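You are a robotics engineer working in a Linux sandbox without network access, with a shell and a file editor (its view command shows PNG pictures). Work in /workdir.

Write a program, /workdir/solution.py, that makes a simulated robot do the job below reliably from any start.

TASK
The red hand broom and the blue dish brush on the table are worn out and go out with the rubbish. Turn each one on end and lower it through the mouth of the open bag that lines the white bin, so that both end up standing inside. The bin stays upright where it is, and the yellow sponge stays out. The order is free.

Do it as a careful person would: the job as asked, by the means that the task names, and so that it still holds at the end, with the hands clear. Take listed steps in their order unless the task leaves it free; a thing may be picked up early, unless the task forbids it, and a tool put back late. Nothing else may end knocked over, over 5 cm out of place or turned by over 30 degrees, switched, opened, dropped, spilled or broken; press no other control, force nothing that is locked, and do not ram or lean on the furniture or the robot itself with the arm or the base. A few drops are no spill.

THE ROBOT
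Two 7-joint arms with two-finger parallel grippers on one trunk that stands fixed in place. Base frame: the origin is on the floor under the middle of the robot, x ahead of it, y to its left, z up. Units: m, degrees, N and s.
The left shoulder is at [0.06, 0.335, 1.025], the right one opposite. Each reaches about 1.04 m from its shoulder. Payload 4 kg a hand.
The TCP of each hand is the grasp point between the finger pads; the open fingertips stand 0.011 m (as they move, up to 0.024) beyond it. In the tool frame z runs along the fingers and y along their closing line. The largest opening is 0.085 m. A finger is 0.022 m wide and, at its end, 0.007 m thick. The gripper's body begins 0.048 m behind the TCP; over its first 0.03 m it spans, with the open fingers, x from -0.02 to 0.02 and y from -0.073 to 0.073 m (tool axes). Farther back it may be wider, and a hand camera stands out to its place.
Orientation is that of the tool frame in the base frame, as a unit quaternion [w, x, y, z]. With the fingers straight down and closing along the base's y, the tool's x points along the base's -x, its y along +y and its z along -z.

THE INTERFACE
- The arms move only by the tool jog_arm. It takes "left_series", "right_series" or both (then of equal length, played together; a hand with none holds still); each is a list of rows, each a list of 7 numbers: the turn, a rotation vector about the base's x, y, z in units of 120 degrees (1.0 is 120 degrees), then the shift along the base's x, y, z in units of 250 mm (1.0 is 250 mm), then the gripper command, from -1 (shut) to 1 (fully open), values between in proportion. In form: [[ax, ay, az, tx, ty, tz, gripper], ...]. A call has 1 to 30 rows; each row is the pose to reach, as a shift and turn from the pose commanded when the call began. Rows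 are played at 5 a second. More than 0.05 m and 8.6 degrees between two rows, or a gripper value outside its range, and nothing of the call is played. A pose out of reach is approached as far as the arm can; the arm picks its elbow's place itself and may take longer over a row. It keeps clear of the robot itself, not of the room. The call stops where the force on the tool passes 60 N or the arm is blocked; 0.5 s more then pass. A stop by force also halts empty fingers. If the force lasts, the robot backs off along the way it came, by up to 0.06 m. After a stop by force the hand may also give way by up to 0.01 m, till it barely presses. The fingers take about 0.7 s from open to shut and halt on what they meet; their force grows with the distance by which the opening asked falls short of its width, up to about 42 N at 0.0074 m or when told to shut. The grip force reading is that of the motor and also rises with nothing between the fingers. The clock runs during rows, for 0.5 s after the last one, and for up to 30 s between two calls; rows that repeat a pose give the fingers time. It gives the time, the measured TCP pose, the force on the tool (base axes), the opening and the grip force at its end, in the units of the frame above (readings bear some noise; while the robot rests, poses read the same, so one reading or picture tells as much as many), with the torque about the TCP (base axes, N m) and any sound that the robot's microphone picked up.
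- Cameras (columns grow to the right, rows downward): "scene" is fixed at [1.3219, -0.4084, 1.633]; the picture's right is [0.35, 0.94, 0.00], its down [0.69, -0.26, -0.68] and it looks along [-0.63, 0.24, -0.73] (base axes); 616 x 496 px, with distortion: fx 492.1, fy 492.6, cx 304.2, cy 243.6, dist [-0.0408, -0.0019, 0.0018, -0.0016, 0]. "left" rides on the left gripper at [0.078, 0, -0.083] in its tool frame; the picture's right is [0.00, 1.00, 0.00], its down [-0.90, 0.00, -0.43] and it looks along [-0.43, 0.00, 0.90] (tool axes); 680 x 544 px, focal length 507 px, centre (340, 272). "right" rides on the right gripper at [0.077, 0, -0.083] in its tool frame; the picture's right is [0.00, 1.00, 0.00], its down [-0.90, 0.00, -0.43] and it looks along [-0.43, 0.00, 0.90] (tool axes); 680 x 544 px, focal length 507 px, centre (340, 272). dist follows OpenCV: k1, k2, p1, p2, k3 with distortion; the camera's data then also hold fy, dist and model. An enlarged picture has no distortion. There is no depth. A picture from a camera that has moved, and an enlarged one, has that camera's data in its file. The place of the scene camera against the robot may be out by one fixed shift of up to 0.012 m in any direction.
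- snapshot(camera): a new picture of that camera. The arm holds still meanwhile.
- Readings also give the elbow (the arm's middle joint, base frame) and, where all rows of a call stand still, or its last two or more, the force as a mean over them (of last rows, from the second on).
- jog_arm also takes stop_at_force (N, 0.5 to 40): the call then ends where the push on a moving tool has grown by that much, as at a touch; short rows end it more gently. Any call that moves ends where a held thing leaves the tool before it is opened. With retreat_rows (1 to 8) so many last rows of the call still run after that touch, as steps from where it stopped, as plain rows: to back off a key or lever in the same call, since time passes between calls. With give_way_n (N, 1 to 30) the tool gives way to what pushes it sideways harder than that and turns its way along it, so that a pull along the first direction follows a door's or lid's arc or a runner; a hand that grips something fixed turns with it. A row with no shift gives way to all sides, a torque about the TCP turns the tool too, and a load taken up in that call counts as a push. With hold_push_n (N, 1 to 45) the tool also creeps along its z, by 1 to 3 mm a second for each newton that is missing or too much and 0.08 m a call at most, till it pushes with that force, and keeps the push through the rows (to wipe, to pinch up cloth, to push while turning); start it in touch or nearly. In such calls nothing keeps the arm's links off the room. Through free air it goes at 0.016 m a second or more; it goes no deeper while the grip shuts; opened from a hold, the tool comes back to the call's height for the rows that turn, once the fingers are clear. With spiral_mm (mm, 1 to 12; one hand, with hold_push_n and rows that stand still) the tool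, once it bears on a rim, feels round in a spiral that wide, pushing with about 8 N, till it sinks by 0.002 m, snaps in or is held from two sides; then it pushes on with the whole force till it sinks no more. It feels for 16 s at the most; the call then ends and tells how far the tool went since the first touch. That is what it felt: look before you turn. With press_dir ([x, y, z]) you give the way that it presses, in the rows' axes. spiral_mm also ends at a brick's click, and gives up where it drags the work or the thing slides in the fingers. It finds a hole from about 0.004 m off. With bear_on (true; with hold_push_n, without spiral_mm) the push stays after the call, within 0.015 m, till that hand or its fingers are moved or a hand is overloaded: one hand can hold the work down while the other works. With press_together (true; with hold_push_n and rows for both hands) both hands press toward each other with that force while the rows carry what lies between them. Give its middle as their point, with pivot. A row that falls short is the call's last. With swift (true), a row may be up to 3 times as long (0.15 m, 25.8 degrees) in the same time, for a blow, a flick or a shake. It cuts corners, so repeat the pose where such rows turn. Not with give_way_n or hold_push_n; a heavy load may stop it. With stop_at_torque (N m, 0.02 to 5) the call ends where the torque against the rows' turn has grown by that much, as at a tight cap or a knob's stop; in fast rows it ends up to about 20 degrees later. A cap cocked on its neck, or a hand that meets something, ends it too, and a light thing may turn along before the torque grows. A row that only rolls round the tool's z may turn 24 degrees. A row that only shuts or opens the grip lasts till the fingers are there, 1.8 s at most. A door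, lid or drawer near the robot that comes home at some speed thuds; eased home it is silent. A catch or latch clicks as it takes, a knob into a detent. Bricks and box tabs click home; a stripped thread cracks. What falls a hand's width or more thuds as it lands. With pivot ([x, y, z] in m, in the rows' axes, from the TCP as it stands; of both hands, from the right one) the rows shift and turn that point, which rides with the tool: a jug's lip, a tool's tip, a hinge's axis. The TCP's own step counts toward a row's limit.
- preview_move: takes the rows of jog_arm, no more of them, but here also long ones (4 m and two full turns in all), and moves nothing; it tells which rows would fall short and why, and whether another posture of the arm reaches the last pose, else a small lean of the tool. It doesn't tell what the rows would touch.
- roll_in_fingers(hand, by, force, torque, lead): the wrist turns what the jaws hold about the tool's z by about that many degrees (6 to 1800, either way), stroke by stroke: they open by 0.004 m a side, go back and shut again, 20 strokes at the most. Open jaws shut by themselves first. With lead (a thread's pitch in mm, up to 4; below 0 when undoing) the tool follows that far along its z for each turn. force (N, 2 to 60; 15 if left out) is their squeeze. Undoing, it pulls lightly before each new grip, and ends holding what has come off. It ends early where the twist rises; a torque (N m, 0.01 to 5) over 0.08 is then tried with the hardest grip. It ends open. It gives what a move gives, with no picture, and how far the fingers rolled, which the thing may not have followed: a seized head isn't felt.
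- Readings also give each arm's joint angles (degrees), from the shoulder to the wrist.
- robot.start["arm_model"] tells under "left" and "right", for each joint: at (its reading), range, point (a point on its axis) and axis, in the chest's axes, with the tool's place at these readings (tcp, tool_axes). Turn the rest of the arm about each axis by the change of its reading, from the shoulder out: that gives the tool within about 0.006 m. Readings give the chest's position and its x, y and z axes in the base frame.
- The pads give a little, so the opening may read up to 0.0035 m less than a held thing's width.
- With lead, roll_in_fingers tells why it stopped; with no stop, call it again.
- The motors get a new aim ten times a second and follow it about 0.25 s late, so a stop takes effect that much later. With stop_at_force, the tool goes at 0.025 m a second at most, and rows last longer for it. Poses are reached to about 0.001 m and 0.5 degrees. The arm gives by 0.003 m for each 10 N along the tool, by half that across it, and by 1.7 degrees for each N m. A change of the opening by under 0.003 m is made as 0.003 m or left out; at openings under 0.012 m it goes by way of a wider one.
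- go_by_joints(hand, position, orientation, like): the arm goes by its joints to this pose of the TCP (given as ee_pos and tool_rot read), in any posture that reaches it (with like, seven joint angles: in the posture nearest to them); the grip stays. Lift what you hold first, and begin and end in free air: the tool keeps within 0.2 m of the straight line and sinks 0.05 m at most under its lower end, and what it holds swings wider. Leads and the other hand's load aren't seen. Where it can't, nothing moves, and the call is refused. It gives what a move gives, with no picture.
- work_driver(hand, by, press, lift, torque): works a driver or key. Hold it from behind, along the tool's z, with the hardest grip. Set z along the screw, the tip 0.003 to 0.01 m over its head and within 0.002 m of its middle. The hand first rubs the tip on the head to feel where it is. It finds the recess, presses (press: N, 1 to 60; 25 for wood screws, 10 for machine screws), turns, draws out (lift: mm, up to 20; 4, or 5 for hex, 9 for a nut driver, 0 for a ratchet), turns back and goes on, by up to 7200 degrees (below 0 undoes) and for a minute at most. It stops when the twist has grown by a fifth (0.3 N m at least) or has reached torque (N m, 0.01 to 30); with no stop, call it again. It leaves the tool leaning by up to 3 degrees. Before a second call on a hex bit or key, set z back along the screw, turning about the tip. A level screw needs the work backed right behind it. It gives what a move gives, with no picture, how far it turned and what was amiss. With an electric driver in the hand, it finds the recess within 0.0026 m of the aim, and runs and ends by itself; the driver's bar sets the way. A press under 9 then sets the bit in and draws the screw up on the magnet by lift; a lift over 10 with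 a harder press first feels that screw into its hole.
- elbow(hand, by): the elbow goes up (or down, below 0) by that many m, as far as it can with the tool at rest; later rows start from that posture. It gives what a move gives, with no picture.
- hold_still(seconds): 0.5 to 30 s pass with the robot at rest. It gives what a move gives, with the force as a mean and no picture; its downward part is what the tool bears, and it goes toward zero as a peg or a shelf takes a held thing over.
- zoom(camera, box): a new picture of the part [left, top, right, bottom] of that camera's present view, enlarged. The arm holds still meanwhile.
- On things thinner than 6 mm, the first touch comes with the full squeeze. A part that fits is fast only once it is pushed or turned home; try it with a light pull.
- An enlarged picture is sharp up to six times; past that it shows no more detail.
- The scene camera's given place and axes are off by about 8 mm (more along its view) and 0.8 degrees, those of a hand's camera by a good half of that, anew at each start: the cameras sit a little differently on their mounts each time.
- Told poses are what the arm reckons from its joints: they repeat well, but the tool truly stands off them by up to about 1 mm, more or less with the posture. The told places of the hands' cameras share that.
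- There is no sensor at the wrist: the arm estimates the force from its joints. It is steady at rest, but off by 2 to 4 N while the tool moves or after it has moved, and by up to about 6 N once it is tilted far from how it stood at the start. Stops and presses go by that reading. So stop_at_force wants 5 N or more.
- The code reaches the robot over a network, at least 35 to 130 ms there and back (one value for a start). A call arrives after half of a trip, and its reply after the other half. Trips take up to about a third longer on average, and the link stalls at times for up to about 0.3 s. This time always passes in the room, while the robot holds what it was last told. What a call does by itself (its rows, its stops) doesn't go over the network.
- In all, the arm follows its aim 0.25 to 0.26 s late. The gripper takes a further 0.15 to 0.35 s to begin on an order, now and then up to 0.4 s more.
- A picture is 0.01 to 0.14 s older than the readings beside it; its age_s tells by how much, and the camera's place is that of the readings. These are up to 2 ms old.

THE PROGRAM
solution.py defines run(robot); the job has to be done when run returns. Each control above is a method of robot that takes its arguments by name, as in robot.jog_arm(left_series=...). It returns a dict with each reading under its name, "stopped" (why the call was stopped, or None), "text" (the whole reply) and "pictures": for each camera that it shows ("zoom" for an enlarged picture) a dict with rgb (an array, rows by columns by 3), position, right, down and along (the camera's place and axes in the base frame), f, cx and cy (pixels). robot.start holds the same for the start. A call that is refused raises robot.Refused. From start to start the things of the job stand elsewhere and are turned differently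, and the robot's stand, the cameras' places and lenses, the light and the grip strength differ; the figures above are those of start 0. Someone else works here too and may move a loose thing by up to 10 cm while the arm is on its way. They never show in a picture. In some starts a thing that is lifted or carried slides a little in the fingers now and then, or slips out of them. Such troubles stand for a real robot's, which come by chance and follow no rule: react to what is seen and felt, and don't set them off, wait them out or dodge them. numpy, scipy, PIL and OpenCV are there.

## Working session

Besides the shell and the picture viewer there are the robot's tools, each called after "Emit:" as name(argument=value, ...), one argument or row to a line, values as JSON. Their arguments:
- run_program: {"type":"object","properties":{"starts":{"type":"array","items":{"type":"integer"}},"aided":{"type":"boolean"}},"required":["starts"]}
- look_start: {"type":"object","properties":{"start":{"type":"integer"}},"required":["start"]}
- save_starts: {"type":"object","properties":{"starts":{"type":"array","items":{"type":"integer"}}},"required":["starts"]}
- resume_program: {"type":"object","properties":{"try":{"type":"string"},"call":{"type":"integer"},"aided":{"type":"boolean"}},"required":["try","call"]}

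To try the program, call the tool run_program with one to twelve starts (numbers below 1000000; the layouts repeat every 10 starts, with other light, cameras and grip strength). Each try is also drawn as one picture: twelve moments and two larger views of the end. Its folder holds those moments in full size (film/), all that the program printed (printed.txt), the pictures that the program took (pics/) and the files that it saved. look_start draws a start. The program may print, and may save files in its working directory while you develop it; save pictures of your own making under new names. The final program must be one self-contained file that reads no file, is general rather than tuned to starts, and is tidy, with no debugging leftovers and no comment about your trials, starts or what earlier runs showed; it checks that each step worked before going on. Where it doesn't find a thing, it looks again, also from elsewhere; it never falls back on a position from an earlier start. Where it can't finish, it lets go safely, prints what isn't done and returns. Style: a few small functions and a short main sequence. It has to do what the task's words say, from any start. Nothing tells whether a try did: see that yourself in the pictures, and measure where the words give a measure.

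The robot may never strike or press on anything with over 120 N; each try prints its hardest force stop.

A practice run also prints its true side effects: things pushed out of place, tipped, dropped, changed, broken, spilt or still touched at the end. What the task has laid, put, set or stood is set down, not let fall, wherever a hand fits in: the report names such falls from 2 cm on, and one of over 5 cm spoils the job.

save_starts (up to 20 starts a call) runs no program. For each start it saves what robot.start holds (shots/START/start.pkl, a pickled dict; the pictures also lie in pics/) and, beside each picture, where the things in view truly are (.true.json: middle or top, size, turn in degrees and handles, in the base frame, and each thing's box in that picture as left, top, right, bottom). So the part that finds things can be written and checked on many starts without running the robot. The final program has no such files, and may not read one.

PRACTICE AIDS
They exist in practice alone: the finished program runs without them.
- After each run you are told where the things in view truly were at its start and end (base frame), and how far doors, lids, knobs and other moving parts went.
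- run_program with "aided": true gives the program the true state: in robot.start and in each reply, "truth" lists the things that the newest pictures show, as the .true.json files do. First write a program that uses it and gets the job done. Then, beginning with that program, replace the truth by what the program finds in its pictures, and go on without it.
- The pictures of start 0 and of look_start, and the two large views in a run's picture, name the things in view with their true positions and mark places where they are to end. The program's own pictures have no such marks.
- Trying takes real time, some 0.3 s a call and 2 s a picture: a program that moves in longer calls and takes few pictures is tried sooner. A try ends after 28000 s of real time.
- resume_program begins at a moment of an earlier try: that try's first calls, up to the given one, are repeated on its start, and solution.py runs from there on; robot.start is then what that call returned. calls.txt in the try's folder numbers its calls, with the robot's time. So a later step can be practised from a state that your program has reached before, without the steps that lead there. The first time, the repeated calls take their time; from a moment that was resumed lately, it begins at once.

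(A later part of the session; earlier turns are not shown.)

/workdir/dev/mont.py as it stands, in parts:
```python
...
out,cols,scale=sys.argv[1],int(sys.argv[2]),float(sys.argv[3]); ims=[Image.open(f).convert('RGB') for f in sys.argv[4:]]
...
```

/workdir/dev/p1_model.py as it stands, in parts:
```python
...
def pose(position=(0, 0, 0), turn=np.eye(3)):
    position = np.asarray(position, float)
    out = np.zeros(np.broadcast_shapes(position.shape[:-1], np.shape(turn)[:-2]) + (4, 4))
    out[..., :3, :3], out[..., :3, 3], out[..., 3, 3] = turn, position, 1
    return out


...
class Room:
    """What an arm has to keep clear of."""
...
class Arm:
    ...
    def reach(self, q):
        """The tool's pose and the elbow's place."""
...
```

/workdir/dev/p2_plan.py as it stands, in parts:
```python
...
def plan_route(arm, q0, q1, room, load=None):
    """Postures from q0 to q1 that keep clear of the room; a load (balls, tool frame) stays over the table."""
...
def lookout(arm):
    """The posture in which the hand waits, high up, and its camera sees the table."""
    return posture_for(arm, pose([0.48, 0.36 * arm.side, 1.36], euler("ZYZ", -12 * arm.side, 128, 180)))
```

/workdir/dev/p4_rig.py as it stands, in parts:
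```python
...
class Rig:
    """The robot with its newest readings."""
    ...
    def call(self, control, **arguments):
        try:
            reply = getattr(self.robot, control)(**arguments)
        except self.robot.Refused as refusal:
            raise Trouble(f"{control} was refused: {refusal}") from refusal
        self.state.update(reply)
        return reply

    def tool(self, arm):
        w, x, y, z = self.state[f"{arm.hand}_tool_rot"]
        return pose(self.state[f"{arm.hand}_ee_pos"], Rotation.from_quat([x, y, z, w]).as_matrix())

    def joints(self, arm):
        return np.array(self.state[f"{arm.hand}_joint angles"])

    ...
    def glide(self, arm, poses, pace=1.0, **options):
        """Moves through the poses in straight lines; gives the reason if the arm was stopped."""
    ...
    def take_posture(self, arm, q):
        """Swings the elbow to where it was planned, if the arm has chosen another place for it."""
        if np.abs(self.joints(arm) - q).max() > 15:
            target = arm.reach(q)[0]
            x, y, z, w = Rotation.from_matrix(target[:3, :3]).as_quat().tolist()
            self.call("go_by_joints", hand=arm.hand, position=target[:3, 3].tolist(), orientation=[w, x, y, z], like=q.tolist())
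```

```bash
cd /workdir; ls dev runs; cat dev/p1_model.py
```

```text
dev:
a1.py
a1head.py
a2.py
a3.py
a4.py
base.py
cam.py
e1.py
e2.py
feas.py
mont.py
p1_model.py
p2_plan.py
p4_rig.py
spy.py
t_plan.py

runs:
002_start3
003_start3
004_start3
005_start3
005_start7
006_start3
006_start7
007_start3
008_start7
009_start3
010_start7
011_start7
012_start7
013_start7
014_start11
014_start3
015_start3
016_start11
016_start21
016_start31
016_start41
017_start21
017_start41
018_start21
018_start31
"""Stand the red hand broom and the blue dish brush on end in the lined bin.

Each tool is taken at a slant by the end of its handle, so that the hand can follow it through
the mouth of the bag and set it down on the bottom. A tool that cannot be taken like that is
first laid down again, turned, on a free part of the table.
"""
from dataclasses import dataclass, field
from itertools import product

import cv2
import numpy as np
from scipy.optimize import least_squares, minimize
from scipy.spatial.transform import Rotation

# ---------------------------------------------------------------- shapes (m); balls are x, y, z, r

TABLE_Z, BOTTOM_Z, RIM_Z = 0.75, 0.754, 1.11
MOUTH = np.array([0.131, 0.096])                   # inner half sizes of the bin at its rim
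TAPER, CORNER, CUFF = 0.028, 0.035, 0.014
WORK_AREA = np.array([[0.63, -0.53], [1.0, 0.53]])  # the part of the table that things are laid on
SIDE_WALL_Y = -0.70
UP = np.array([0.0, 0.0, 1.0])
HANDS = ("left", "right")
RNG = np.random.default_rng(0)


def chain(*knots, step=0.012):
    """Balls in a row through the given ones."""
    runs = [np.linspace(a, b, int(np.linalg.norm(np.subtract(a, b)[:3]) / step) + 1, endpoint=False)
            for a, b in zip(knots, knots[1:])]
    return np.vstack(runs + [knots[-1]])


def mirrored(balls):
    return np.vstack([balls, np.multiply(balls, [1, -1, 1, 1])])


def hand_balls(opening):
    y = opening / 2
    side = [(0.008, y + 0.004, 0.02, 0.0035), (-0.008, y + 0.004, 0.02, 0.0035), (0, y + 0.005, 0.003, 0.012),
            (0, y + 0.01, -0.016, 0.015), (0, y / 2 + 0.033, -0.037, 0.017), (0, y / 4 + 0.044, -0.057, 0.018),
            (0, 0.053, -0.078, 0.018), (0, 0.02, -0.075, 0.025), (0.065, 0.033, -0.154, 0.018)]
    camera = [(0.081, 0, -0.1, 0.02), (0.055, 0, -0.115, 0.01), (0.065, 0, -0.154, 0.018), (-0.04, 0, -0.103, 0.021)]
    wrist = chain((0, 0, -0.125, 0.04), (0, 0, -0.275, 0.04), (0, 0, -0.31, 0.055), step=0.026)
    return np.vstack([mirrored(side), camera, wrist])


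@dataclass(eq=False)
class Tool:
    """A brush in its own frame: x runs from the handle to the head, the bristles point along -z."""
    name: str
    plastic: np.ndarray
    bristles: np.ndarray
    handle_end: tuple      # where it is held to be put into the bin
    handle_neck: tuple     # where it is held to be laid down again
    pose: np.ndarray = None

    @property
    def balls(self):
        return np.vstack([self.plastic, self.bristles])

    @property
    def outline(self):
        """Fewer balls, for planning."""
        return np.vstack([self.plastic[::2], self.bristles])


def new_tools():
    dish = Tool("dish brush",
                np.vstack([chain((-0.115, 0, -0.011, 0.009), (-0.065, 0, -0.006, 0.011), (0, 0, 0.003, 0.008),
                                 (0.05, 0, 0.012, 0.007), (0.1, 0, 0.011, 0.008)),
                           [(0.102 + 0.014 * np.cos(a), 0.014 * np.sin(a), 0.009, 0.007) for a in np.arange(10) * 0.628]]),
                np.array([(0.102 + 0.014 * np.cos(a), 0.014 * np.sin(a), -0.01, 0.01) for a in np.arange(6) * 1.047]),
                (-0.095, 0, -0.009), (0.015, 0, 0.005))
    broom = Tool("hand broom",
                 np.vstack([chain((-0.131, 0, 0.026, 0.011), (0, 0, 0.022, 0.012)),
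                            mirrored(chain((-0.012, 0.008, 0.017, 0.01), (0.09, 0.008, 0.017, 0.01),
                                           (0.132, 0.004, 0.017, 0.01)))]),
                 np.vstack([chain((0, 0, z, 0.018), (0.124, 0, z, 0.018), step=0.03) for z in (-0.021, 0)]),
                 (-0.112, 0, 0.025), (-0.045, 0, 0.023))
    return [dish, broom]


# ---------------------------------------------------------------- geometry; poses are 4 x 4 matrices

def pose(position=(0, 0, 0), turn=np.eye(3)):
    position = np.asarray(position, float)
    out = np.zeros(np.broadcast_shapes(position.shape[:-1], np.shape(turn)[:-2]) + (4, 4))
    out[..., :3, :3], out[..., :3, 3], out[..., 3, 3] = turn, position, 1
    return out


def euler(axes, *degrees):
    """Turns about the named axes of the moving frame, one after the other."""
    turn = np.eye(3)
    for axis, angle in zip(axes, degrees):
        turn = turn @ Rotation.from_rotvec(np.multiply.outer(np.radians(angle), np.eye(3)["XYZ".index(axis)])).as_matrix()
    return turn


def placed(frame, balls):
    """Balls or points given in a frame (or in many), in the base frame."""
    balls = np.atleast_2d(balls)
    centres = balls[:, :3] @ np.swapaxes(frame[..., :3, :3], -1, -2) + frame[..., None, :3, 3]
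    return np.concatenate([centres, np.broadcast_to(balls[:, 3:], centres.shape[:-1] + (balls.shape[1] - 3,))], -1)


def lowest(balls):
    return (balls[..., 2] - balls[..., 3]).min(-1)


def raised(frame, height):
    return pose(np.multiply.outer(height, UP)) @ frame


def apart(a, b):
    """Distance (m) and angle (degrees) between two poses."""
    turn = Rotation.from_matrix(a[:3, :3] @ b[:3, :3].T)
    return np.linalg.norm(a[:3, 3] - b[:3, 3]), np.degrees(turn.magnitude())


def excess(x):
    return np.maximum(x, 0)


def beyond_lining(points, bin_pose):
    """How far points lie outside the bin's inner wall, measured level; below 0 inside."""
    local = np.abs((points[..., :2] - bin_pose[:2, 3]) @ bin_pose[:2, :2])
    inset = TAPER * np.clip((RIM_Z - points[..., 2]) / (RIM_Z - BOTTOM_Z), 0, 1)
    u, v = (local[..., i] - MOUTH[i] + inset + CORNER for i in (0, 1))
    return np.hypot(excess(u), excess(v)) + np.minimum(np.maximum(u, v), 0) - CORNER


def gap_to_bin(balls, bin_pose, keep="outside"):
    """The room that balls have, if they are to stay outside the bin, inside it, or just off its wall."""
    out, above = beyond_lining(balls, bin_pose), balls[..., 2] - RIM_Z
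    level = {"outside": out - CUFF, "inside": -out, "wall": np.maximum(out - CUFF, -out)}[keep]
    return np.where(above > 0, np.hypot(excess(level), above), np.maximum(level, above)) - balls[..., 3]


def gap_between(balls, others):
    squares = (balls[..., :3] ** 2).sum(-1)[..., None] - 2 * balls[..., :3] @ others[:, :3].T + (others[:, :3] ** 2).sum(-1)
    return (np.sqrt(excess(squares)) - others[:, 3]).min(-1, initial=1.0) - balls[..., 3]


@dataclass
class Room:
    """What an arm has to keep clear of."""
    bin_pose: np.ndarray
    things: np.ndarray

    def gap(self, balls):
        wall = balls[..., 1] - balls[..., 3] - SIDE_WALL_Y
        return np.min([wall, gap_to_bin(balls, self.bin_pose), gap_between(balls, self.things)], (0, -1))


class Arm:
    """Kinematics of one arm, for many postures (degrees) at once."""

    def __init__(self, hand, start):
        model = {key: np.array(value) for key, value in start["arm_model"][hand].items()}
        chest = pose(start["chest position"], np.transpose(start["chest axes"]))
        self.hand, self.side = hand, 1 if hand == "left" else -1
        self.zero, self.points = model["at"], placed(chest, model["point"])
        self.cross = [np.cross(np.eye(3), chest[:3, :3] @ axis / np.linalg.norm(axis)) for axis in model["axis"]]
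        self.tool = chest @ pose(model["tcp"], Rotation.from_matrix(model["tool_axes"].T).as_matrix())
        self.low, self.high = model["range"].T + [[15, 10, 15, 18, 15, 8, 12], [-15, -10, -15, -6, -15, -8, -12]]

    def reach(self, q):
        """The tool's pose and the elbow's place."""
        angles = np.radians(q - self.zero)[..., None, None]
        frame = np.eye(4)
        for i, (k, point) in enumerate(zip(self.cross, self.points)):
            turn = np.eye(3) + np.sin(angles[..., i, :, :]) * k + (1 - np.cos(angles[..., i, :, :])) * (k @ k)
            frame = frame @ pose(point - turn @ point, turn)
            if i == 3:
                elbow = placed(frame, point)[..., 0, :]
        return frame @ self.tool, elbow

    def body(self, q, opening):
        """The tool's pose, and the hand and forearm as balls."""
        tool, elbow = self.reach(q)
        balls = placed(tool, hand_balls(opening))
        share = np.linspace(0.2, 1, 5)[:, None]
        forearm = balls[..., -1:, :] * (1 - share) + np.insert(elbow, 3, 0.055, -1)[..., None, :] * share
        return tool, np.concatenate([balls, forearm], -2)

    def overrun(self, q):
        return excess(q - self.high) + excess(self.low - q)

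    def usual(self, swivel=0, roll=0):
        """A posture with the elbow up, to start a search from."""
        return np.array([-swivel, 25, self.side * 1.2 * swivel, 75, 0, 55, roll], float)
```

```bash
cd /workdir; cat dev/p2_plan.py dev/p4_rig.py
```

```text
# ---------------------------------------------------------------- planning

OPEN, RELEASE, HOLDING = 0.062, 0.044, 0.024      # finger openings
LONGEST_REACH = 0.715                             # from the shoulder to the wrist


class Trouble(Exception):
    """A step that did not work."""


def joined(*parts):
    """Residuals side by side; the first part gives the number of postures."""
    return np.concatenate([part.reshape(parts[0].shape[:2] + (-1,)) for part in parts], -1)


def descend(residuals, q, rounds=40):
    """Damped least squares from many postures at once; gives the postures and their costs."""
    nudges = np.vstack([np.zeros(7), 0.01 * np.eye(7)])[:, None, :]
    q = np.array(q, float)
    r, damping = residuals(q + nudges), np.full(len(q), 1e-5)
    for _ in range(rounds):
        slope = np.moveaxis(r[1:] - r[0], 0, 1) / 0.01
        normal = slope @ np.swapaxes(slope, 1, 2) + damping[:, None, None] * np.eye(7)
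        trial = q - np.linalg.solve(normal, slope @ r[0][..., None])[..., 0]
        r_trial = residuals(trial + nudges)
        better = (r_trial[0] ** 2).sum(-1) < (r[0] ** 2).sum(-1)
        q[better], r[:, better] = trial[better], r_trial[:, better]
        damping *= np.where(better, 0.4, 5)
    return q, (r[0] ** 2).sum(-1)


def posture_for(arm, target, seeds=None):
    """A posture with a high elbow that puts the tool at the target, or None."""
    if seeds is None:
        seeds = [arm.usual(swivel, roll) for swivel, roll in product((-35, 0, 35), (-140, 0, 140))]

    def residuals(q):
        tool, elbow = arm.reach(q)
        return joined((tool - target)[..., :3, :] * [0.2, 0.2, 0.2, 1], 0.01 * arm.overrun(q),
                      0.02 * (elbow[..., 2] - 1.45), 1e-5 * q)

    q, cost = descend(residuals, seeds)
    best = q[cost.argmin()]
    distance, angle = apart(arm.reach(best)[0], target)
    return best if distance < 0.003 and angle < 1.5 and arm.overrun(best).max() < 2 else None


def within_reach(arm, tools):
    wrist = tools[..., :3, 3] - 0.31 * tools[..., :3, 2]
    return np.linalg.norm(wrist - arm.points[1], axis=-1) < LONGEST_REACH


def hover(grasp):
    """The pose above and behind a grasp from which the hand looks and comes down."""
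    return pose(0.085 * UP - 0.035 * grasp[..., :3, 2]) @ grasp


def grasps(tool, spot, pitches, camera_sides):
    """Hand poses on a spot of the handle, the best first. Pitch is the dip of the fingers' line to the head."""
    point = placed(tool.pose, spot)[0]
    heading = np.degrees(np.arctan2(tool.pose[1, 0], tool.pose[0, 0]))
    roll, pitch, side = np.transpose(list(product((0, 12, -12, 22, -22, 32, -32), pitches, camera_sides)))
    turn = euler("ZXYZ", heading, roll, 90 + pitch, side)
    poses = pose(point - 0.003 * turn[:, :, 2], turn)
    lift = excess(TABLE_Z + 0.0015 - lowest(placed(poses, hand_balls(OPEN))))
    return raised(poses, lift)[lift <= max(0.012, lift[0] + 0.002)]


def free_grasps(arm, poses, room):
    """Which of the grasps are in reach and leave the hand room, on the way down too."""
    both = np.stack([poses, hover(poses)])
    return (within_reach(arm, both) & (room.gap(placed(both, hand_balls(OPEN))) > 0.02)).all(0)


def approach(arm, grasp, room, seeds=None):
    """The posture above a grasp from which the arm can come down to it, or None."""
    low = posture_for(arm, grasp, seeds)
    high = None if low is None else posture_for(arm, hover(grasp), [low])
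    if high is not None and room.gap(arm.body(np.array([low, high]), OPEN)[1]).min() > 0.018:
        return high
    return None


def end_grasps(tool):
    """Grasps that point the tool away from the hand's camera, as the way into the bin needs it."""
    high = placed(tool.pose, tool.handle_end)[0, 2] > TABLE_Z + 0.04
    return grasps(tool, tool.handle_end, (42, 50, 34) if high else (48, 54), (0,))


def plan_end_grasp(arm, tool, room):
    """A grasp on the end of the handle with the posture above it, or None."""
    poses = end_grasps(tool)
    for grasp in poses[free_grasps(arm, poses, room)]:
        q = approach(arm, grasp, room)
        if q is not None:
            return grasp, q
    return None


def plan_turning(arms, taker, tool, room):
    """A way to lay the tool so that the arm `taker` can grasp its end: arm, grasp, posture, new grasp, posture."""
    low, high = WORK_AREA
    x, y, heading = np.transpose(list(product(np.arange(low[0], high[0], 0.03), np.arange(low[1], high[1], 0.03),
                                              range(-60, 61, 15))))
    old_heading = np.degrees(np.arctan2(tool.pose[1, 0], tool.pose[0, 0]))
    moves = pose(np.column_stack([x, y, 0 * x]), euler("Z", heading - old_heading)) @ pose(-tool.pose[:3, 3] * [1, 1, 0])
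    balls = placed(moves @ tool.pose, tool.outline)
    feet = balls[:, balls[0, :, 2] - balls[0, :, 3] < TABLE_Z + 0.012, :2]
    room_left = np.minimum(room.gap(balls), room.gap(placed(moves @ end_grasps(tool)[0], hand_balls(OPEN))))
    good = ((feet > low) & (feet < high)).all((1, 2)) & (room_left > 0.04)
    good &= free_grasps(taker, pose([0.02, 0, 0]) @ moves @ end_grasps(tool)[0], room)
    cost = np.hypot(x - tool.pose[0, 3], y - tool.pose[1, 3]) + 2 * excess(0.08 - room_left) + x
    cost += 0.001 * np.abs((heading - old_heading + 180) % 360 - 180) + 0.001 * np.abs(heading)
    moves = moves[good][np.argsort(cost[good])]
    necks = grasps(tool, tool.handle_neck, (90, 75, 105, 60, 120), (0, 180))
    for arm in sorted(arms, key=lambda a: a is not taker):
        for grasp in necks[free_grasps(arm, necks, room)]:
            q = approach(arm, grasp, room)
            targets = moves @ grasp
            for target in targets[free_grasps(arm, targets, room)][:4] if q is not None else ():
                q_new = approach(arm, target, room)
                if q_new is not None and np.abs(q_new - q).max() < 230:
                    return arm, grasp, q, target, q_new
    return None


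def plan_insertion(arm, tool, held, bin_pose, contents):
    """Postures from above the mouth down to the bottom of the bin, the gap left under the tool, and a cost.

    The tool ends leaning a little toward a wall near its foot, so that it stays on end when let go."""
    ends = [(tool.balls[:, 0].max(), 0, 0), (tool.balls[:, 0].min(), 0, 0)]
    middle = bin_pose[:3, 3] * [1, 1, 0] + BOTTOM_Z * UP
    toward, facing = np.transpose(list(product(range(0, 360, 45), (-75, -25, 25, 75))))
    toward = euler("Z", toward)[:, :, 0] @ bin_pose[:3, :3].T
    facing = euler("Z", facing * arm.side)[:, :, 0]

    def stance(frame):
        foot, top = np.moveaxis(placed(frame @ held, ends), -2, 0)
        return foot, (top - foot) / (ends[0][0] - ends[1][0])

    def rough(q):
        frame = arm.reach(q)[0]
        foot, axis = stance(frame)
        return joined(foot - middle - 0.13 * UP, 0.1 * (axis - UP), 0.04 * (frame[..., :3, 2] - facing),
                      0.02 * arm.overrun(q), 1e-4 * q[..., [2, 4, 6]])

    def fit(q, height, margin):
        frame, body = arm.body(q, RELEASE)
        load = placed(frame @ held, tool.outline)
        gaps = np.concatenate([gap_to_bin(body, bin_pose, "wall"), gap_to_bin(load, bin_pose, "inside")], -1)
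        crowding = excess(0.02 - gap_between(np.concatenate([body, load], -2), contents))
        return *stance(frame), joined(excess(margin - gaps), 12 * excess(0.009 - gaps), 4 * (lowest(load) - height),
                                      0.5 * crowding, 0.02 * arm.overrun(q))

    def standing(q):
        foot, axis, common = fit(q, BOTTOM_Z, 0.025)
        short_of_wall = excess(-beyond_lining(foot + 0.08 * toward + 0.23 * UP, bin_pose))
        return joined(common, 0.15 * (axis - 0.17 * toward)[..., :2], 0.5 * short_of_wall, 1e-4 * q[..., [2, 4, 6]])

    q, cost = descend(standing, descend(rough, [arm.usual()] * len(toward))[0], rounds=80)
    path = [q[cost.argmin()]]
    bottom = lowest(placed(arm.reach(path[0])[0] @ held, tool.outline))
    for height in np.linspace(bottom, RIM_Z + 0.04, 14)[1:]:
        def rising(q):
            foot, axis, common = fit(q, height, 0.035)
            return joined(common, 8e-4 * (q - path[-1]), 0.03 * axis[..., :2], 0.1 * (foot - middle)[..., :2])

        path.append(descend(rising, [path[-1]], rounds=20)[0][0])
    return np.array(path[::-1]), bottom - BOTTOM_Z, np.sqrt(cost.min())


def plan_route(arm, q0, q1, room, load=None):
    """Postures from q0 to q1 that keep clear of the room; a load (balls, tool frame) stays over the table."""
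    share = np.linspace(0, 1, 25)[:, None]
    bends = np.sin(np.pi * share * [1, 2, 3])
    line = q0 + share * (q1 - q0)

    def judge(path):
        frame, balls = arm.body(path, OPEN if load is None else HOLDING)
        overhang = 0
        if load is not None:
            carried = placed(frame, load)
            middle = carried[..., :2].mean(-2)
            overhang = (excess(WORK_AREA[0] + 0.04 - middle) + excess(middle - WORK_AREA[1] + 0.06)).sum(-1)
            balls = np.concatenate([balls, carried], -2)
        gap = np.minimum(room.gap(balls), lowest(balls) - TABLE_Z)
        length = (np.diff(path, axis=-2) ** 2).sum((-1, -2)) / 3000
        return gap, length + (500 * excess(0.055 - gap) ** 2 + 8 * overhang ** 2 + 0.05 * arm.overrun(path).sum(-1)).sum(-1)

    for spread in (10, 25, 45):
        best, sigma = np.zeros((3, 7)), spread * np.array([[1.0], [0.5], [0.25]]) * np.ones(7)
        mean = best
        for _ in range(10):
            trials = np.concatenate([[best], mean + sigma * RNG.standard_normal((90, 3, 7))])
            elite = trials[np.argsort(judge(line + bends @ trials)[1])[:12]]
            best, mean, sigma = elite[0], elite.mean(0), 0.5 * (sigma + elite.std(0))
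        path = line + bends @ best
        gap = judge(path)[0]
        if gap.min() > min(0.025, gap[0] - 0.004, gap[-1] - 0.004):
            return path
    raise Trouble(f"no free way for the {arm.hand} arm")


def lookout(arm):
    """The posture in which the hand waits, high up, and its camera sees the table."""
    return posture_for(arm, pose([0.48, 0.36 * arm.side, 1.36], euler("ZYZ", -12 * arm.side, 128, 180)))


# ---------------------------------------------------------------- moving

class Slipped(Trouble):
    """The hand has lost what it held."""


class Rig:
    """The robot with its newest readings."""

    def __init__(self, robot):
        self.robot, self.state = robot, dict(robot.start)
        self.arms = [Arm(hand, robot.start) for hand in HANDS]
        self.command = dict.fromkeys(HANDS, 1.0)

    def call(self, control, **arguments):
        try:
            reply = getattr(self.robot, control)(**arguments)
        except self.robot.Refused as refusal:
            raise Trouble(f"{control} was refused: {refusal}") from refusal
        self.state.update(reply)
        return reply

    def tool(self, arm):
        w, x, y, z = self.state[f"{arm.hand}_tool_rot"]
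        return pose(self.state[f"{arm.hand}_ee_pos"], Rotation.from_quat([x, y, z, w]).as_matrix())

    def joints(self, arm):
        return np.array(self.state[f"{arm.hand}_joint angles"])

    def holding(self, arm):
        return self.command[arm.hand] < 0 and 0.005 < self.state[f"{arm.hand}_grip_width"] < 0.045 \
            and self.state[f"{arm.hand}_gripper_force"] > 5

    def fingers(self, arm, opening):
        self.command[arm.hand] = 2 * opening / 0.085 - 1
        self.call("jog_arm", **{f"{arm.hand}_series": [[0.0] * 6 + [self.command[arm.hand]]] * 3})

    def glide(self, arm, poses, pace=1.0, **options):
        """Moves through the poses in straight lines; gives the reason if the arm was stopped."""
        poses = list(poses)
        for _ in range(20):
            origin = here = self.tool(arm)
            rows = []
            while poses and len(rows) < 20:
                distance, angle = apart(here, poses[0])
                steps = max(1, int(np.ceil(max(distance / 0.04, angle / 8) / pace)))
                turn = Rotation.from_matrix(poses[0][:3, :3] @ here[:3, :3].T).as_rotvec() / steps
                here = pose(here[:3, 3] + (poses[0] - here)[:3, 3] / steps, Rotation.from_rotvec(turn).as_matrix() @ here[:3, :3])
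                turned = Rotation.from_matrix(here[:3, :3] @ origin[:3, :3].T).as_rotvec(degrees=True)
                rows.append(np.r_[turned / 120, (here - origin)[:3, 3] / 0.25, self.command[arm.hand]].tolist())
                poses = poses[1:] if steps == 1 else poses
            stopped = self.call("jog_arm", **{f"{arm.hand}_series": rows}, **options)["stopped"]
            if stopped:
                return stopped
            distance, angle = apart(self.tool(arm), here)
            if distance > 0.02 or angle > 8:
                return f"fell short by {distance:.3f} m and {angle:.0f} degrees"
            if not poses:
                break
        return None

    def take_posture(self, arm, q):
        """Swings the elbow to where it was planned, if the arm has chosen another place for it."""
        if np.abs(self.joints(arm) - q).max() > 15:
            target = arm.reach(q)[0]
            x, y, z, w = Rotation.from_matrix(target[:3, :3]).as_quat().tolist()
            self.call("go_by_joints", hand=arm.hand, position=target[:3, 3].tolist(), orientation=[w, x, y, z], like=q.tolist())
```

```bash
cd /workdir; cat dev/a1head.py dev/a1.py dev/cam.py dev/spy.py dev/t_plan.py dev/mont.py
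```

```text
np.set_printoptions(precision=3,suppress=True,linewidth=170)
def tpose(t): return pose(t['centre'],euler('Z',t['yaw']))
def st(rig,arm,label,q=None):
    s=rig.state; h=arm.hand
    print('%-9s t%.0f'%(label,s['time_s']),'w',s[h+'_grip_width'],s[h+'_gripper_force'],'F',s[h+'_wrist_force'],'' if q is None else 'dq %s'%(rig.joints(arm)-q).round().astype(int))
def tr(rig,name):
    rep=rig.call('snapshot',camera='scene'); return [(t['centre'],t['size'],t['yaw'],t['tilt'],t['foot_top_z']) for t in rep['truth'] if t['name']==name]
def travel(rig,arm,q,room,load=None):
    path=plan_route(arm,rig.joints(arm),q,room,load)
    for part in (path[1:13],path[13:]):
        r=rig.glide(arm,arm.reach(part[1::2])[0]); st(rig,arm,'travel',part[-1])
        if r: print('STOP',r)
        rig.take_posture(arm,part[-1])
np.set_printoptions(precision=3,suppress=True,linewidth=170)
def tpose(t): return pose(t['centre'],euler('Z',t['yaw']))
def st(rig,arm,label,q=None):
    s=rig.state; h=arm.hand
    print('%-9s t%.0f'%(label,s['time_s']),'w',s[h+'_grip_width'],s[h+'_gripper_force'],'F',s[h+'_wrist_force'],'' if q is None else 'dq %s'%(rig.joints(arm)-q).round().astype(int))
def tr(rig,name):
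    rep=rig.call('snapshot',camera='scene'); return [(t['centre'],t['size'],t['yaw'],t['tilt'],t['foot_top_z']) for t in rep['truth'] if t['name']==name]
def travel(rig,arm,q,room,load=None):
    path=plan_route(arm,rig.joints(arm),q,room,load)
    for part in (path[1:13],path[13:]):
        r=rig.glide(arm,arm.reach(part[1::2])[0]); st(rig,arm,'travel',part[-1])
        if r: print('STOP',r)
        rig.take_posture(arm,part[-1])
def run(robot):
    rig=Rig(robot); T={t['name']:t for t in robot.start['truth']}
    for arm in rig.arms:
        rig.glide(arm,[pose([-0.06,0,0.12])@rig.tool(arm)])
        travel(rig,arm,lookout(arm),Room(pose([0.85,0,0]),np.zeros((0,4))))
        T.update({t['name']:t for t in rig.call('snapshot',camera=arm.hand)['truth']})
    tools=new_tools(); B=tpose(T['rubbish bin'])
    for tool,n in zip(tools,('dish brush','hand brush')): tool.pose=tpose(T[n])
    for k,(tool,n) in enumerate(zip(tools,('dish brush','hand brush'))):
        arm=rig.arms[1-k] if B[1,3]>-0.2 else rig.arms[1]; other=[a for a in rig.arms if a is not arm][0]
        room=Room(B,np.vstack([other.body(rig.joints(other),OPEN)[1][::2]]+([placed(tools[1].pose,tools[1].outline)] if k==0 else [])))
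        g=plan_end_grasp(arm,tool,room)
        if g is None:
            a,grasp,q,target,q2=plan_turning([arm],arm,tool,room)
            rig.fingers(a,OPEN); travel(rig,a,q,room); print(rig.glide(a,[grasp],0.6)); rig.fingers(a,0); st(rig,a,'neck')
            held=np.linalg.inv(grasp)@tool.pose
            rig.glide(a,[hover(grasp)],0.6); print(tr(rig,n)); travel(rig,a,q2,room,placed(held,tool.outline)); rig.glide(a,[raised(target,0.015)],0.6)
            print(rig.glide(a,[raised(target,-0.002)],stop_at_force=6)); st(rig,a,'laid'); rig.fingers(a,OPEN); rig.glide(a,[hover(target)],0.6)
            tool.pose=target@held; print('expected',tool.pose[:3,3],np.degrees(np.arctan2(tool.pose[1,0],tool.pose[0,0])),tr(rig,n))
            g=plan_end_grasp(arm,tool,room)
        grasp,q=g; held=np.linalg.inv(grasp)@tool.pose
        rig.fingers(arm,OPEN); travel(rig,arm,q,room); rig.call('snapshot',camera=arm.hand)
        print(rig.glide(arm,[grasp],0.6)); st(rig,arm,'down'); rig.fingers(arm,0); st(rig,arm,'shut')
        print(rig.glide(arm,[hover(grasp)],0.6)); st(rig,arm,'lifted'); print((rig.tool(arm)@held)[:3,3],tr(rig,n))
        path,drop,cost=plan_insertion(arm,tool,held,B,np.zeros((0,4))); print('drop',drop,cost)
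        travel(rig,arm,path[0],room,placed(held,tool.outline)); print((rig.tool(arm)@held)[:3,3],tr(rig,n))
        rig.call('snapshot',camera=arm.hand); rig.call('snapshot',camera=other.hand)
        F=arm.reach(path)[0]
        print(rig.glide(arm,F[1:-1],0.6)); st(rig,arm,'inside',path[-2])
        print(rig.glide(arm,[F[-1],raised(F[-1],-0.008)],stop_at_force=6)); st(rig,arm,'bottom',path[-1]); print('dz',rig.tool(arm)[2,3]-F[-1][2,3],tr(rig,n))
        rig.fingers(arm,RELEASE); print(rig.glide(arm,F[-2:5:-1],0.6)); st(rig,arm,'out'); rig.glide(arm,F[5::-1]); rig.call('snapshot',camera=arm.hand)
        print('rest',[(t['centre'],t['yaw'],t['tilt'],t['foot_top_z']) for t in rig.state['truth'] if t['name']==n])
        travel(rig,arm,lookout(arm),room)
import numpy as np, json, cv2
np.set_printoptions(precision=4, suppress=True, linewidth=160)
def load(path):
    c=json.load(open(path.replace('.png','.json'))); c={k:(np.array(v) if isinstance(v,list) else v) for k,v in c.items()}
    c['rgb']=cv2.imread(path)[:,:,::-1].copy(); return c
def project(c,P):
    d=np.asarray(P,float)-c['position']; z=d@c['along']; x=d@c['right']/z; y=d@c['down']/z
    if 'dist' in c:
        k1,k2,p1,p2,k3=c['dist']; r=x*x+y*y; g=1+k1*r+k2*r*r+k3*r**3
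        x,y=x*g+2*p1*x*y+p2*(r+2*x*x),y*g+p1*(r+2*y*y)+2*p2*x*y
    return np.stack([c['cx']+c['f']*x,c['cy']+c.get('fy',c['f'])*y],-1)
def ray(c,uv):
    uv=np.atleast_2d(np.asarray(uv,float)); K=np.array([[c['f'],0,c['cx']],[0,c.get('fy',c['f']),c['cy']],[0,0,1]])
    n=cv2.undistortPoints(uv[:,None],K,np.asarray(c.get('dist',np.zeros(5)),float))[:,0]
    return n[:,:1]*c['right']+n[:,1:]*c['down']+c['along']
def hit(c,uv,axis,val):
    r=ray(c,uv); return c['position']+r*((val-c['position'][axis])/r[:,axis])[:,None]
def rectify(c,o,u,v,ur,vr,res):
    a=np.arange(ur[0],ur[1],res); b=np.arange(vr[0],vr[1],res); A,B=np.meshgrid(a,b)
    P=np.array(o)+A[...,None]*np.array(u)+B[...,None]*np.array(v); uv=project(c,P).astype(np.float32)
    return cv2.remap(c['rgb'],uv[...,0],uv[...,1],cv2.INTER_LINEAR)
def grid(im,ur,vr,res,step=0.02):
    im=im.copy()
    for x in np.arange(np.ceil(ur[0]/step),ur[1]/step)*step:
        i=int(round((x-ur[0])/res)); im[:,i:i+1]=im[:,i:i+1]//2+np.uint8([0,127,127]); cv2.putText(im,'%d'%round(x*100),(i+1,10),0,0.35,(255,255,0))
    for y in np.arange(np.ceil(vr[0]/step),vr[1]/step)*step:
        i=int(round((y-vr[0])/res)); im[i:i+1]=im[i:i+1]//2+np.uint8([0,127,127]); cv2.putText(im,'%d'%round(y*100),(0,i-1),0,0.35,(255,255,0))
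    return im
def save(p,im): cv2.imwrite(p,np.ascontiguousarray(im[:,:,::-1]))
class Spy:
    def __init__(s,r): s.r=r; s.start=r.start; s.Refused=r.Refused; s.last={}; s.n=0
    def __getattr__(s,name):
        def f(**kw):
            rep=getattr(s.r,name)(**kw); s.n+=1
            for t in rep.get('truth',[]):
                v=np.r_[t['centre'] if 'centre' in t else [0,0,0],t.get('yaw',0)/500,t.get('tilt',0)/500]; o=s.last.get(t['name'])
                if o is not None and np.abs(v-o).max()>0.004 and 'centre' in t: print('   SPY',s.n,name,rep.get('time_s'),t['name'],t['centre'],t['yaw'],t['tilt'],'L',rep.get('left_ee_pos'),'R',rep.get('right_ee_pos'))
                s.last[t['name']]=v
            return rep
        return f
import pickle,json,time,sys
exec(open('p1_model.py').read()); exec(open('p2_plan.py').read())
np.set_printoptions(precision=3,suppress=True,linewidth=170)
def truth(i):
    T={}
    for j in (i%10,i%10+10):
        for c in ('scene','left','right'):
            for t in json.load(open(f'../shots/{j}/pics/000_{c}.true.json'))['things']: T[t['name']]=t
    return T
tp=lambda t: pose(t['centre'],euler('Z',t['yaw']))
if __name__=='__main__':
  for i in range(10):
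    s=pickle.load(open(f'../shots/{i}/start.pkl','rb')); T=truth(i); arms=[Arm(h,s) for h in HANDS]
    tools=new_tools(); tools[0].pose=tp(T['dish brush']); tools[1].pose=tp(T['hand brush']); B=tp(T['rubbish bin'])
    print('== layout',i,'bin',B[:2,3],T['rubbish bin']['yaw'])
    for k,tool in enumerate(tools):
        room=Room(B,placed(tools[1].pose,tools[1].outline) if k==0 else np.zeros((0,4)))
        held=np.linalg.inv(end_grasps(tool)[0])@tool.pose; res=[]
        for a in arms:
            if k==0 and a.hand=='left': continue
            t=time.time(); path,drop,cost=plan_insertion(a,tool,held,B,np.zeros((0,4))); t1=time.time()-t
            F,body=a.body(path,RELEASE); load=placed(F@held,tool.outline); ax=(F@held)[:,:3,0]
            g=plan_end_grasp(a,tool,room); res.append((cost,a,g,path))
            print('  %-10s %-5s drop %.3f cost %.4f gaps %.3f %.3f lean %2.0f..%2.0f'%(tool.name,a.hand,drop,cost,gap_to_bin(body,B,'wall').min(),gap_to_bin(load,B,'wall').min(),*np.degrees(np.arccos(-ax[[0,-1],2]))),'q',path[-1].round(),'foot',(placed(F[-1]@held,(0.13,0,0))[0,:2]-B[:2,3]).round(2),'to',(-ax[-1,:2]).round(2),'step',np.abs(np.diff(path,axis=0)).max().round(),'t%.1f'%t1,'grasp',g is not None)
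        ok=[r for r in res if r[2] is not None and r[0]<0.1]
        if not ok:
            a=min(res,key=lambda r:r[0])[1]; t=time.time(); r=plan_turning(arms,a,tool,room)
            if r is None: print('     NO TURNING')
            else:
                P=r[3]@np.linalg.inv(r[1])@tool.pose; print('     turn by',r[0].hand,'to',P[:2,3],P[:2,0],'t%.1f'%(time.time()-t))
import sys
from PIL import Image
out,cols,scale=sys.argv[1],int(sys.argv[2]),float(sys.argv[3]); ims=[Image.open(f).convert('RGB') for f in sys.argv[4:]]
w=int(max(i.width for i in ims)*scale); h=int(max(i.height for i in ims)*scale)
M=Image.new('RGB',(w*cols,h*((len(ims)+cols-1)//cols)))
for j,i in enumerate(ims): M.paste(i.resize((int(i.width*scale),int(i.height*scale)),Image.LANCZOS),(w*(j%cols),h*(j//cols)))
M.save(out)
```

```bash
cd /workdir; ls runs/005_start3 runs/005_start3/pics | head -80; cat runs/005_start3/calls.txt | cut -c1-200 | head -50; cat runs/005_start3/pics/$(ls runs/005_start3/pics | grep json | sed -n 5p); du -sh runs; df -h /workdir
```

```text
runs/005_start3:
calls.txt
film
film.png
pics
printed.txt
solution.py

runs/005_start3/pics:
000_left.json
000_left.png
000_right.json
000_right.png
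000_scene.json
000_scene.png
009_left.json
009_left.png
018_right.json
018_right.png
026_right.json
026_right.png
031_scene.json
031_scene.png
038_scene.json
038_scene.png
039_right.json
039_right.png
040_left.json
040_left.png
045_scene.json
045_scene.png
050_right.json
050_right.png
063_left.json
063_left.png
068_scene.json
068_scene.png
073_scene.json
073_scene.png
074_left.json
074_left.png
075_right.json
075_right.png
080_scene.json
080_scene.png
085_left.json
085_left.png
1 1.4 s jog_arm
2 5.8 s jog_arm
3 8.3 s go_by_joints
4 13.1 s jog_arm
5 14.6 s jog_arm
6 16.5 s go_by_joints
7 16.6 s snapshot
8 18.1 s jog_arm
9 22.3 s jog_arm
10 24.0 s go_by_joints
11 28.7 s jog_arm
12 29.9 s jog_arm
13 30.0 s snapshot
14 31.6 s jog_arm
15 36.8 s jog_arm
16 38.6 s jog_arm
17 42.0 s jog_arm
18 43.8 s go_by_joints
19 43.9 s snapshot
20 45.5 s jog_arm
21 47.5 s jog_arm
22 49.1 s jog_arm
23 49.2 s snapshot
24 54.2 s jog_arm
25 56.2 s go_by_joints
26 60.9 s jog_arm
27 62.7 s jog_arm
28 62.8 s snapshot
29 62.9 s snapshot
30 63.0 s snapshot
31 67.6 s jog_arm
32 69.0 s jog_arm
33 71.4 s jog_arm
34 71.6 s snapshot
35 73.6 s jog_arm
36 77.2 s jog_arm
37 79.0 s jog_arm
38 79.0 s snapshot
39 83.4 s jog_arm
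40 88.0 s jog_arm
41 90.7 s jog_arm
42 92.3 s jog_arm
43 97.3 s jog_arm
44 99.7 s jog_arm
45 103.5 s jog_arm
46 105.3 s go_by_joints
47 105.4 s snapshot
48 107.0 s jog_arm
49 109.0 s jog_arm
50 110.6 s jog_arm
{"position": [0.4635, -0.364, 1.4726], "right": [0.2059, -0.9786, -0.0027], "down": [-0.8778, -0.1835, -0.4425], "along": [0.4325, 0.0935, -0.8968], "f": 507.3, "cx": 340.0, "cy": 272.0, "age_s": 0.109}177M	runs
Filesystem      Size  Used Avail Use% Mounted on
/dev/vda        252G  1.6G   80G   2% /
```

View /workdir/runs/005_start3/film.png

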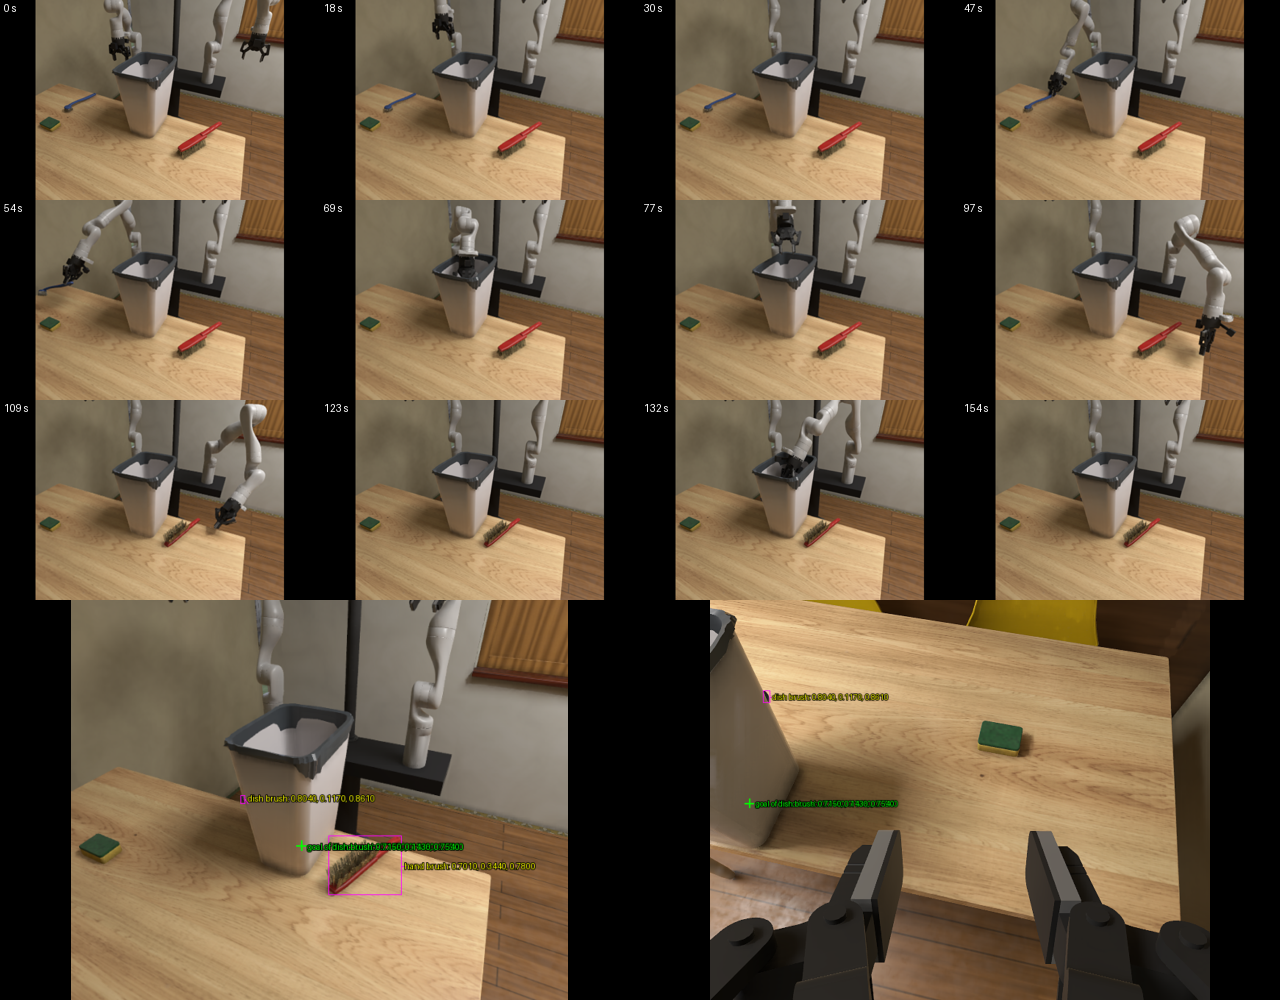

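```bash
cd /workdir/dev; cat > c1.py <<'EOF'

import pickle
def run(robot):
    rig=Rig(robot); out={'start':{k:v for k,v in robot.start.items()}}
    for arm in rig.arms:
        rig.glide(arm,[pose([-0.06,0,0.12])@rig.tool(arm)])
        path=plan_route(arm,rig.joints(arm),lookout(arm),Room(pose([0.85,0,0]),np.zeros((0,4))))
        for part in (path[1:13],path[13:]):
            r=rig.glide(arm,arm.reach(part[1::2])[0])
            if r: print('STOP',r)
            rig.take_posture(arm,part[-1])
    out['views']=[rig.call('snapshot',camera=c) for c in ('left','right','scene')]
    print({k:(type(v).__name__) for k,v in out['views'][-1].items()})
    print({k:(v if k!='rgb' else v.shape) for k,v in out['views'][-1]['pictures']['scene'].items()})
    pickle.dump(out,open('look.pkl','wb'))
EOF
cat p1_model.py p2_plan.py p4_rig.py c1.py > ../solution.py; cd ..; python3 dev/mont.py /tmp/m.png 3 0.75 runs/005_start3/pics/{009_left,018_right,026_right,039_right,040_left,050_right}.png
```

```text
(no output)
```

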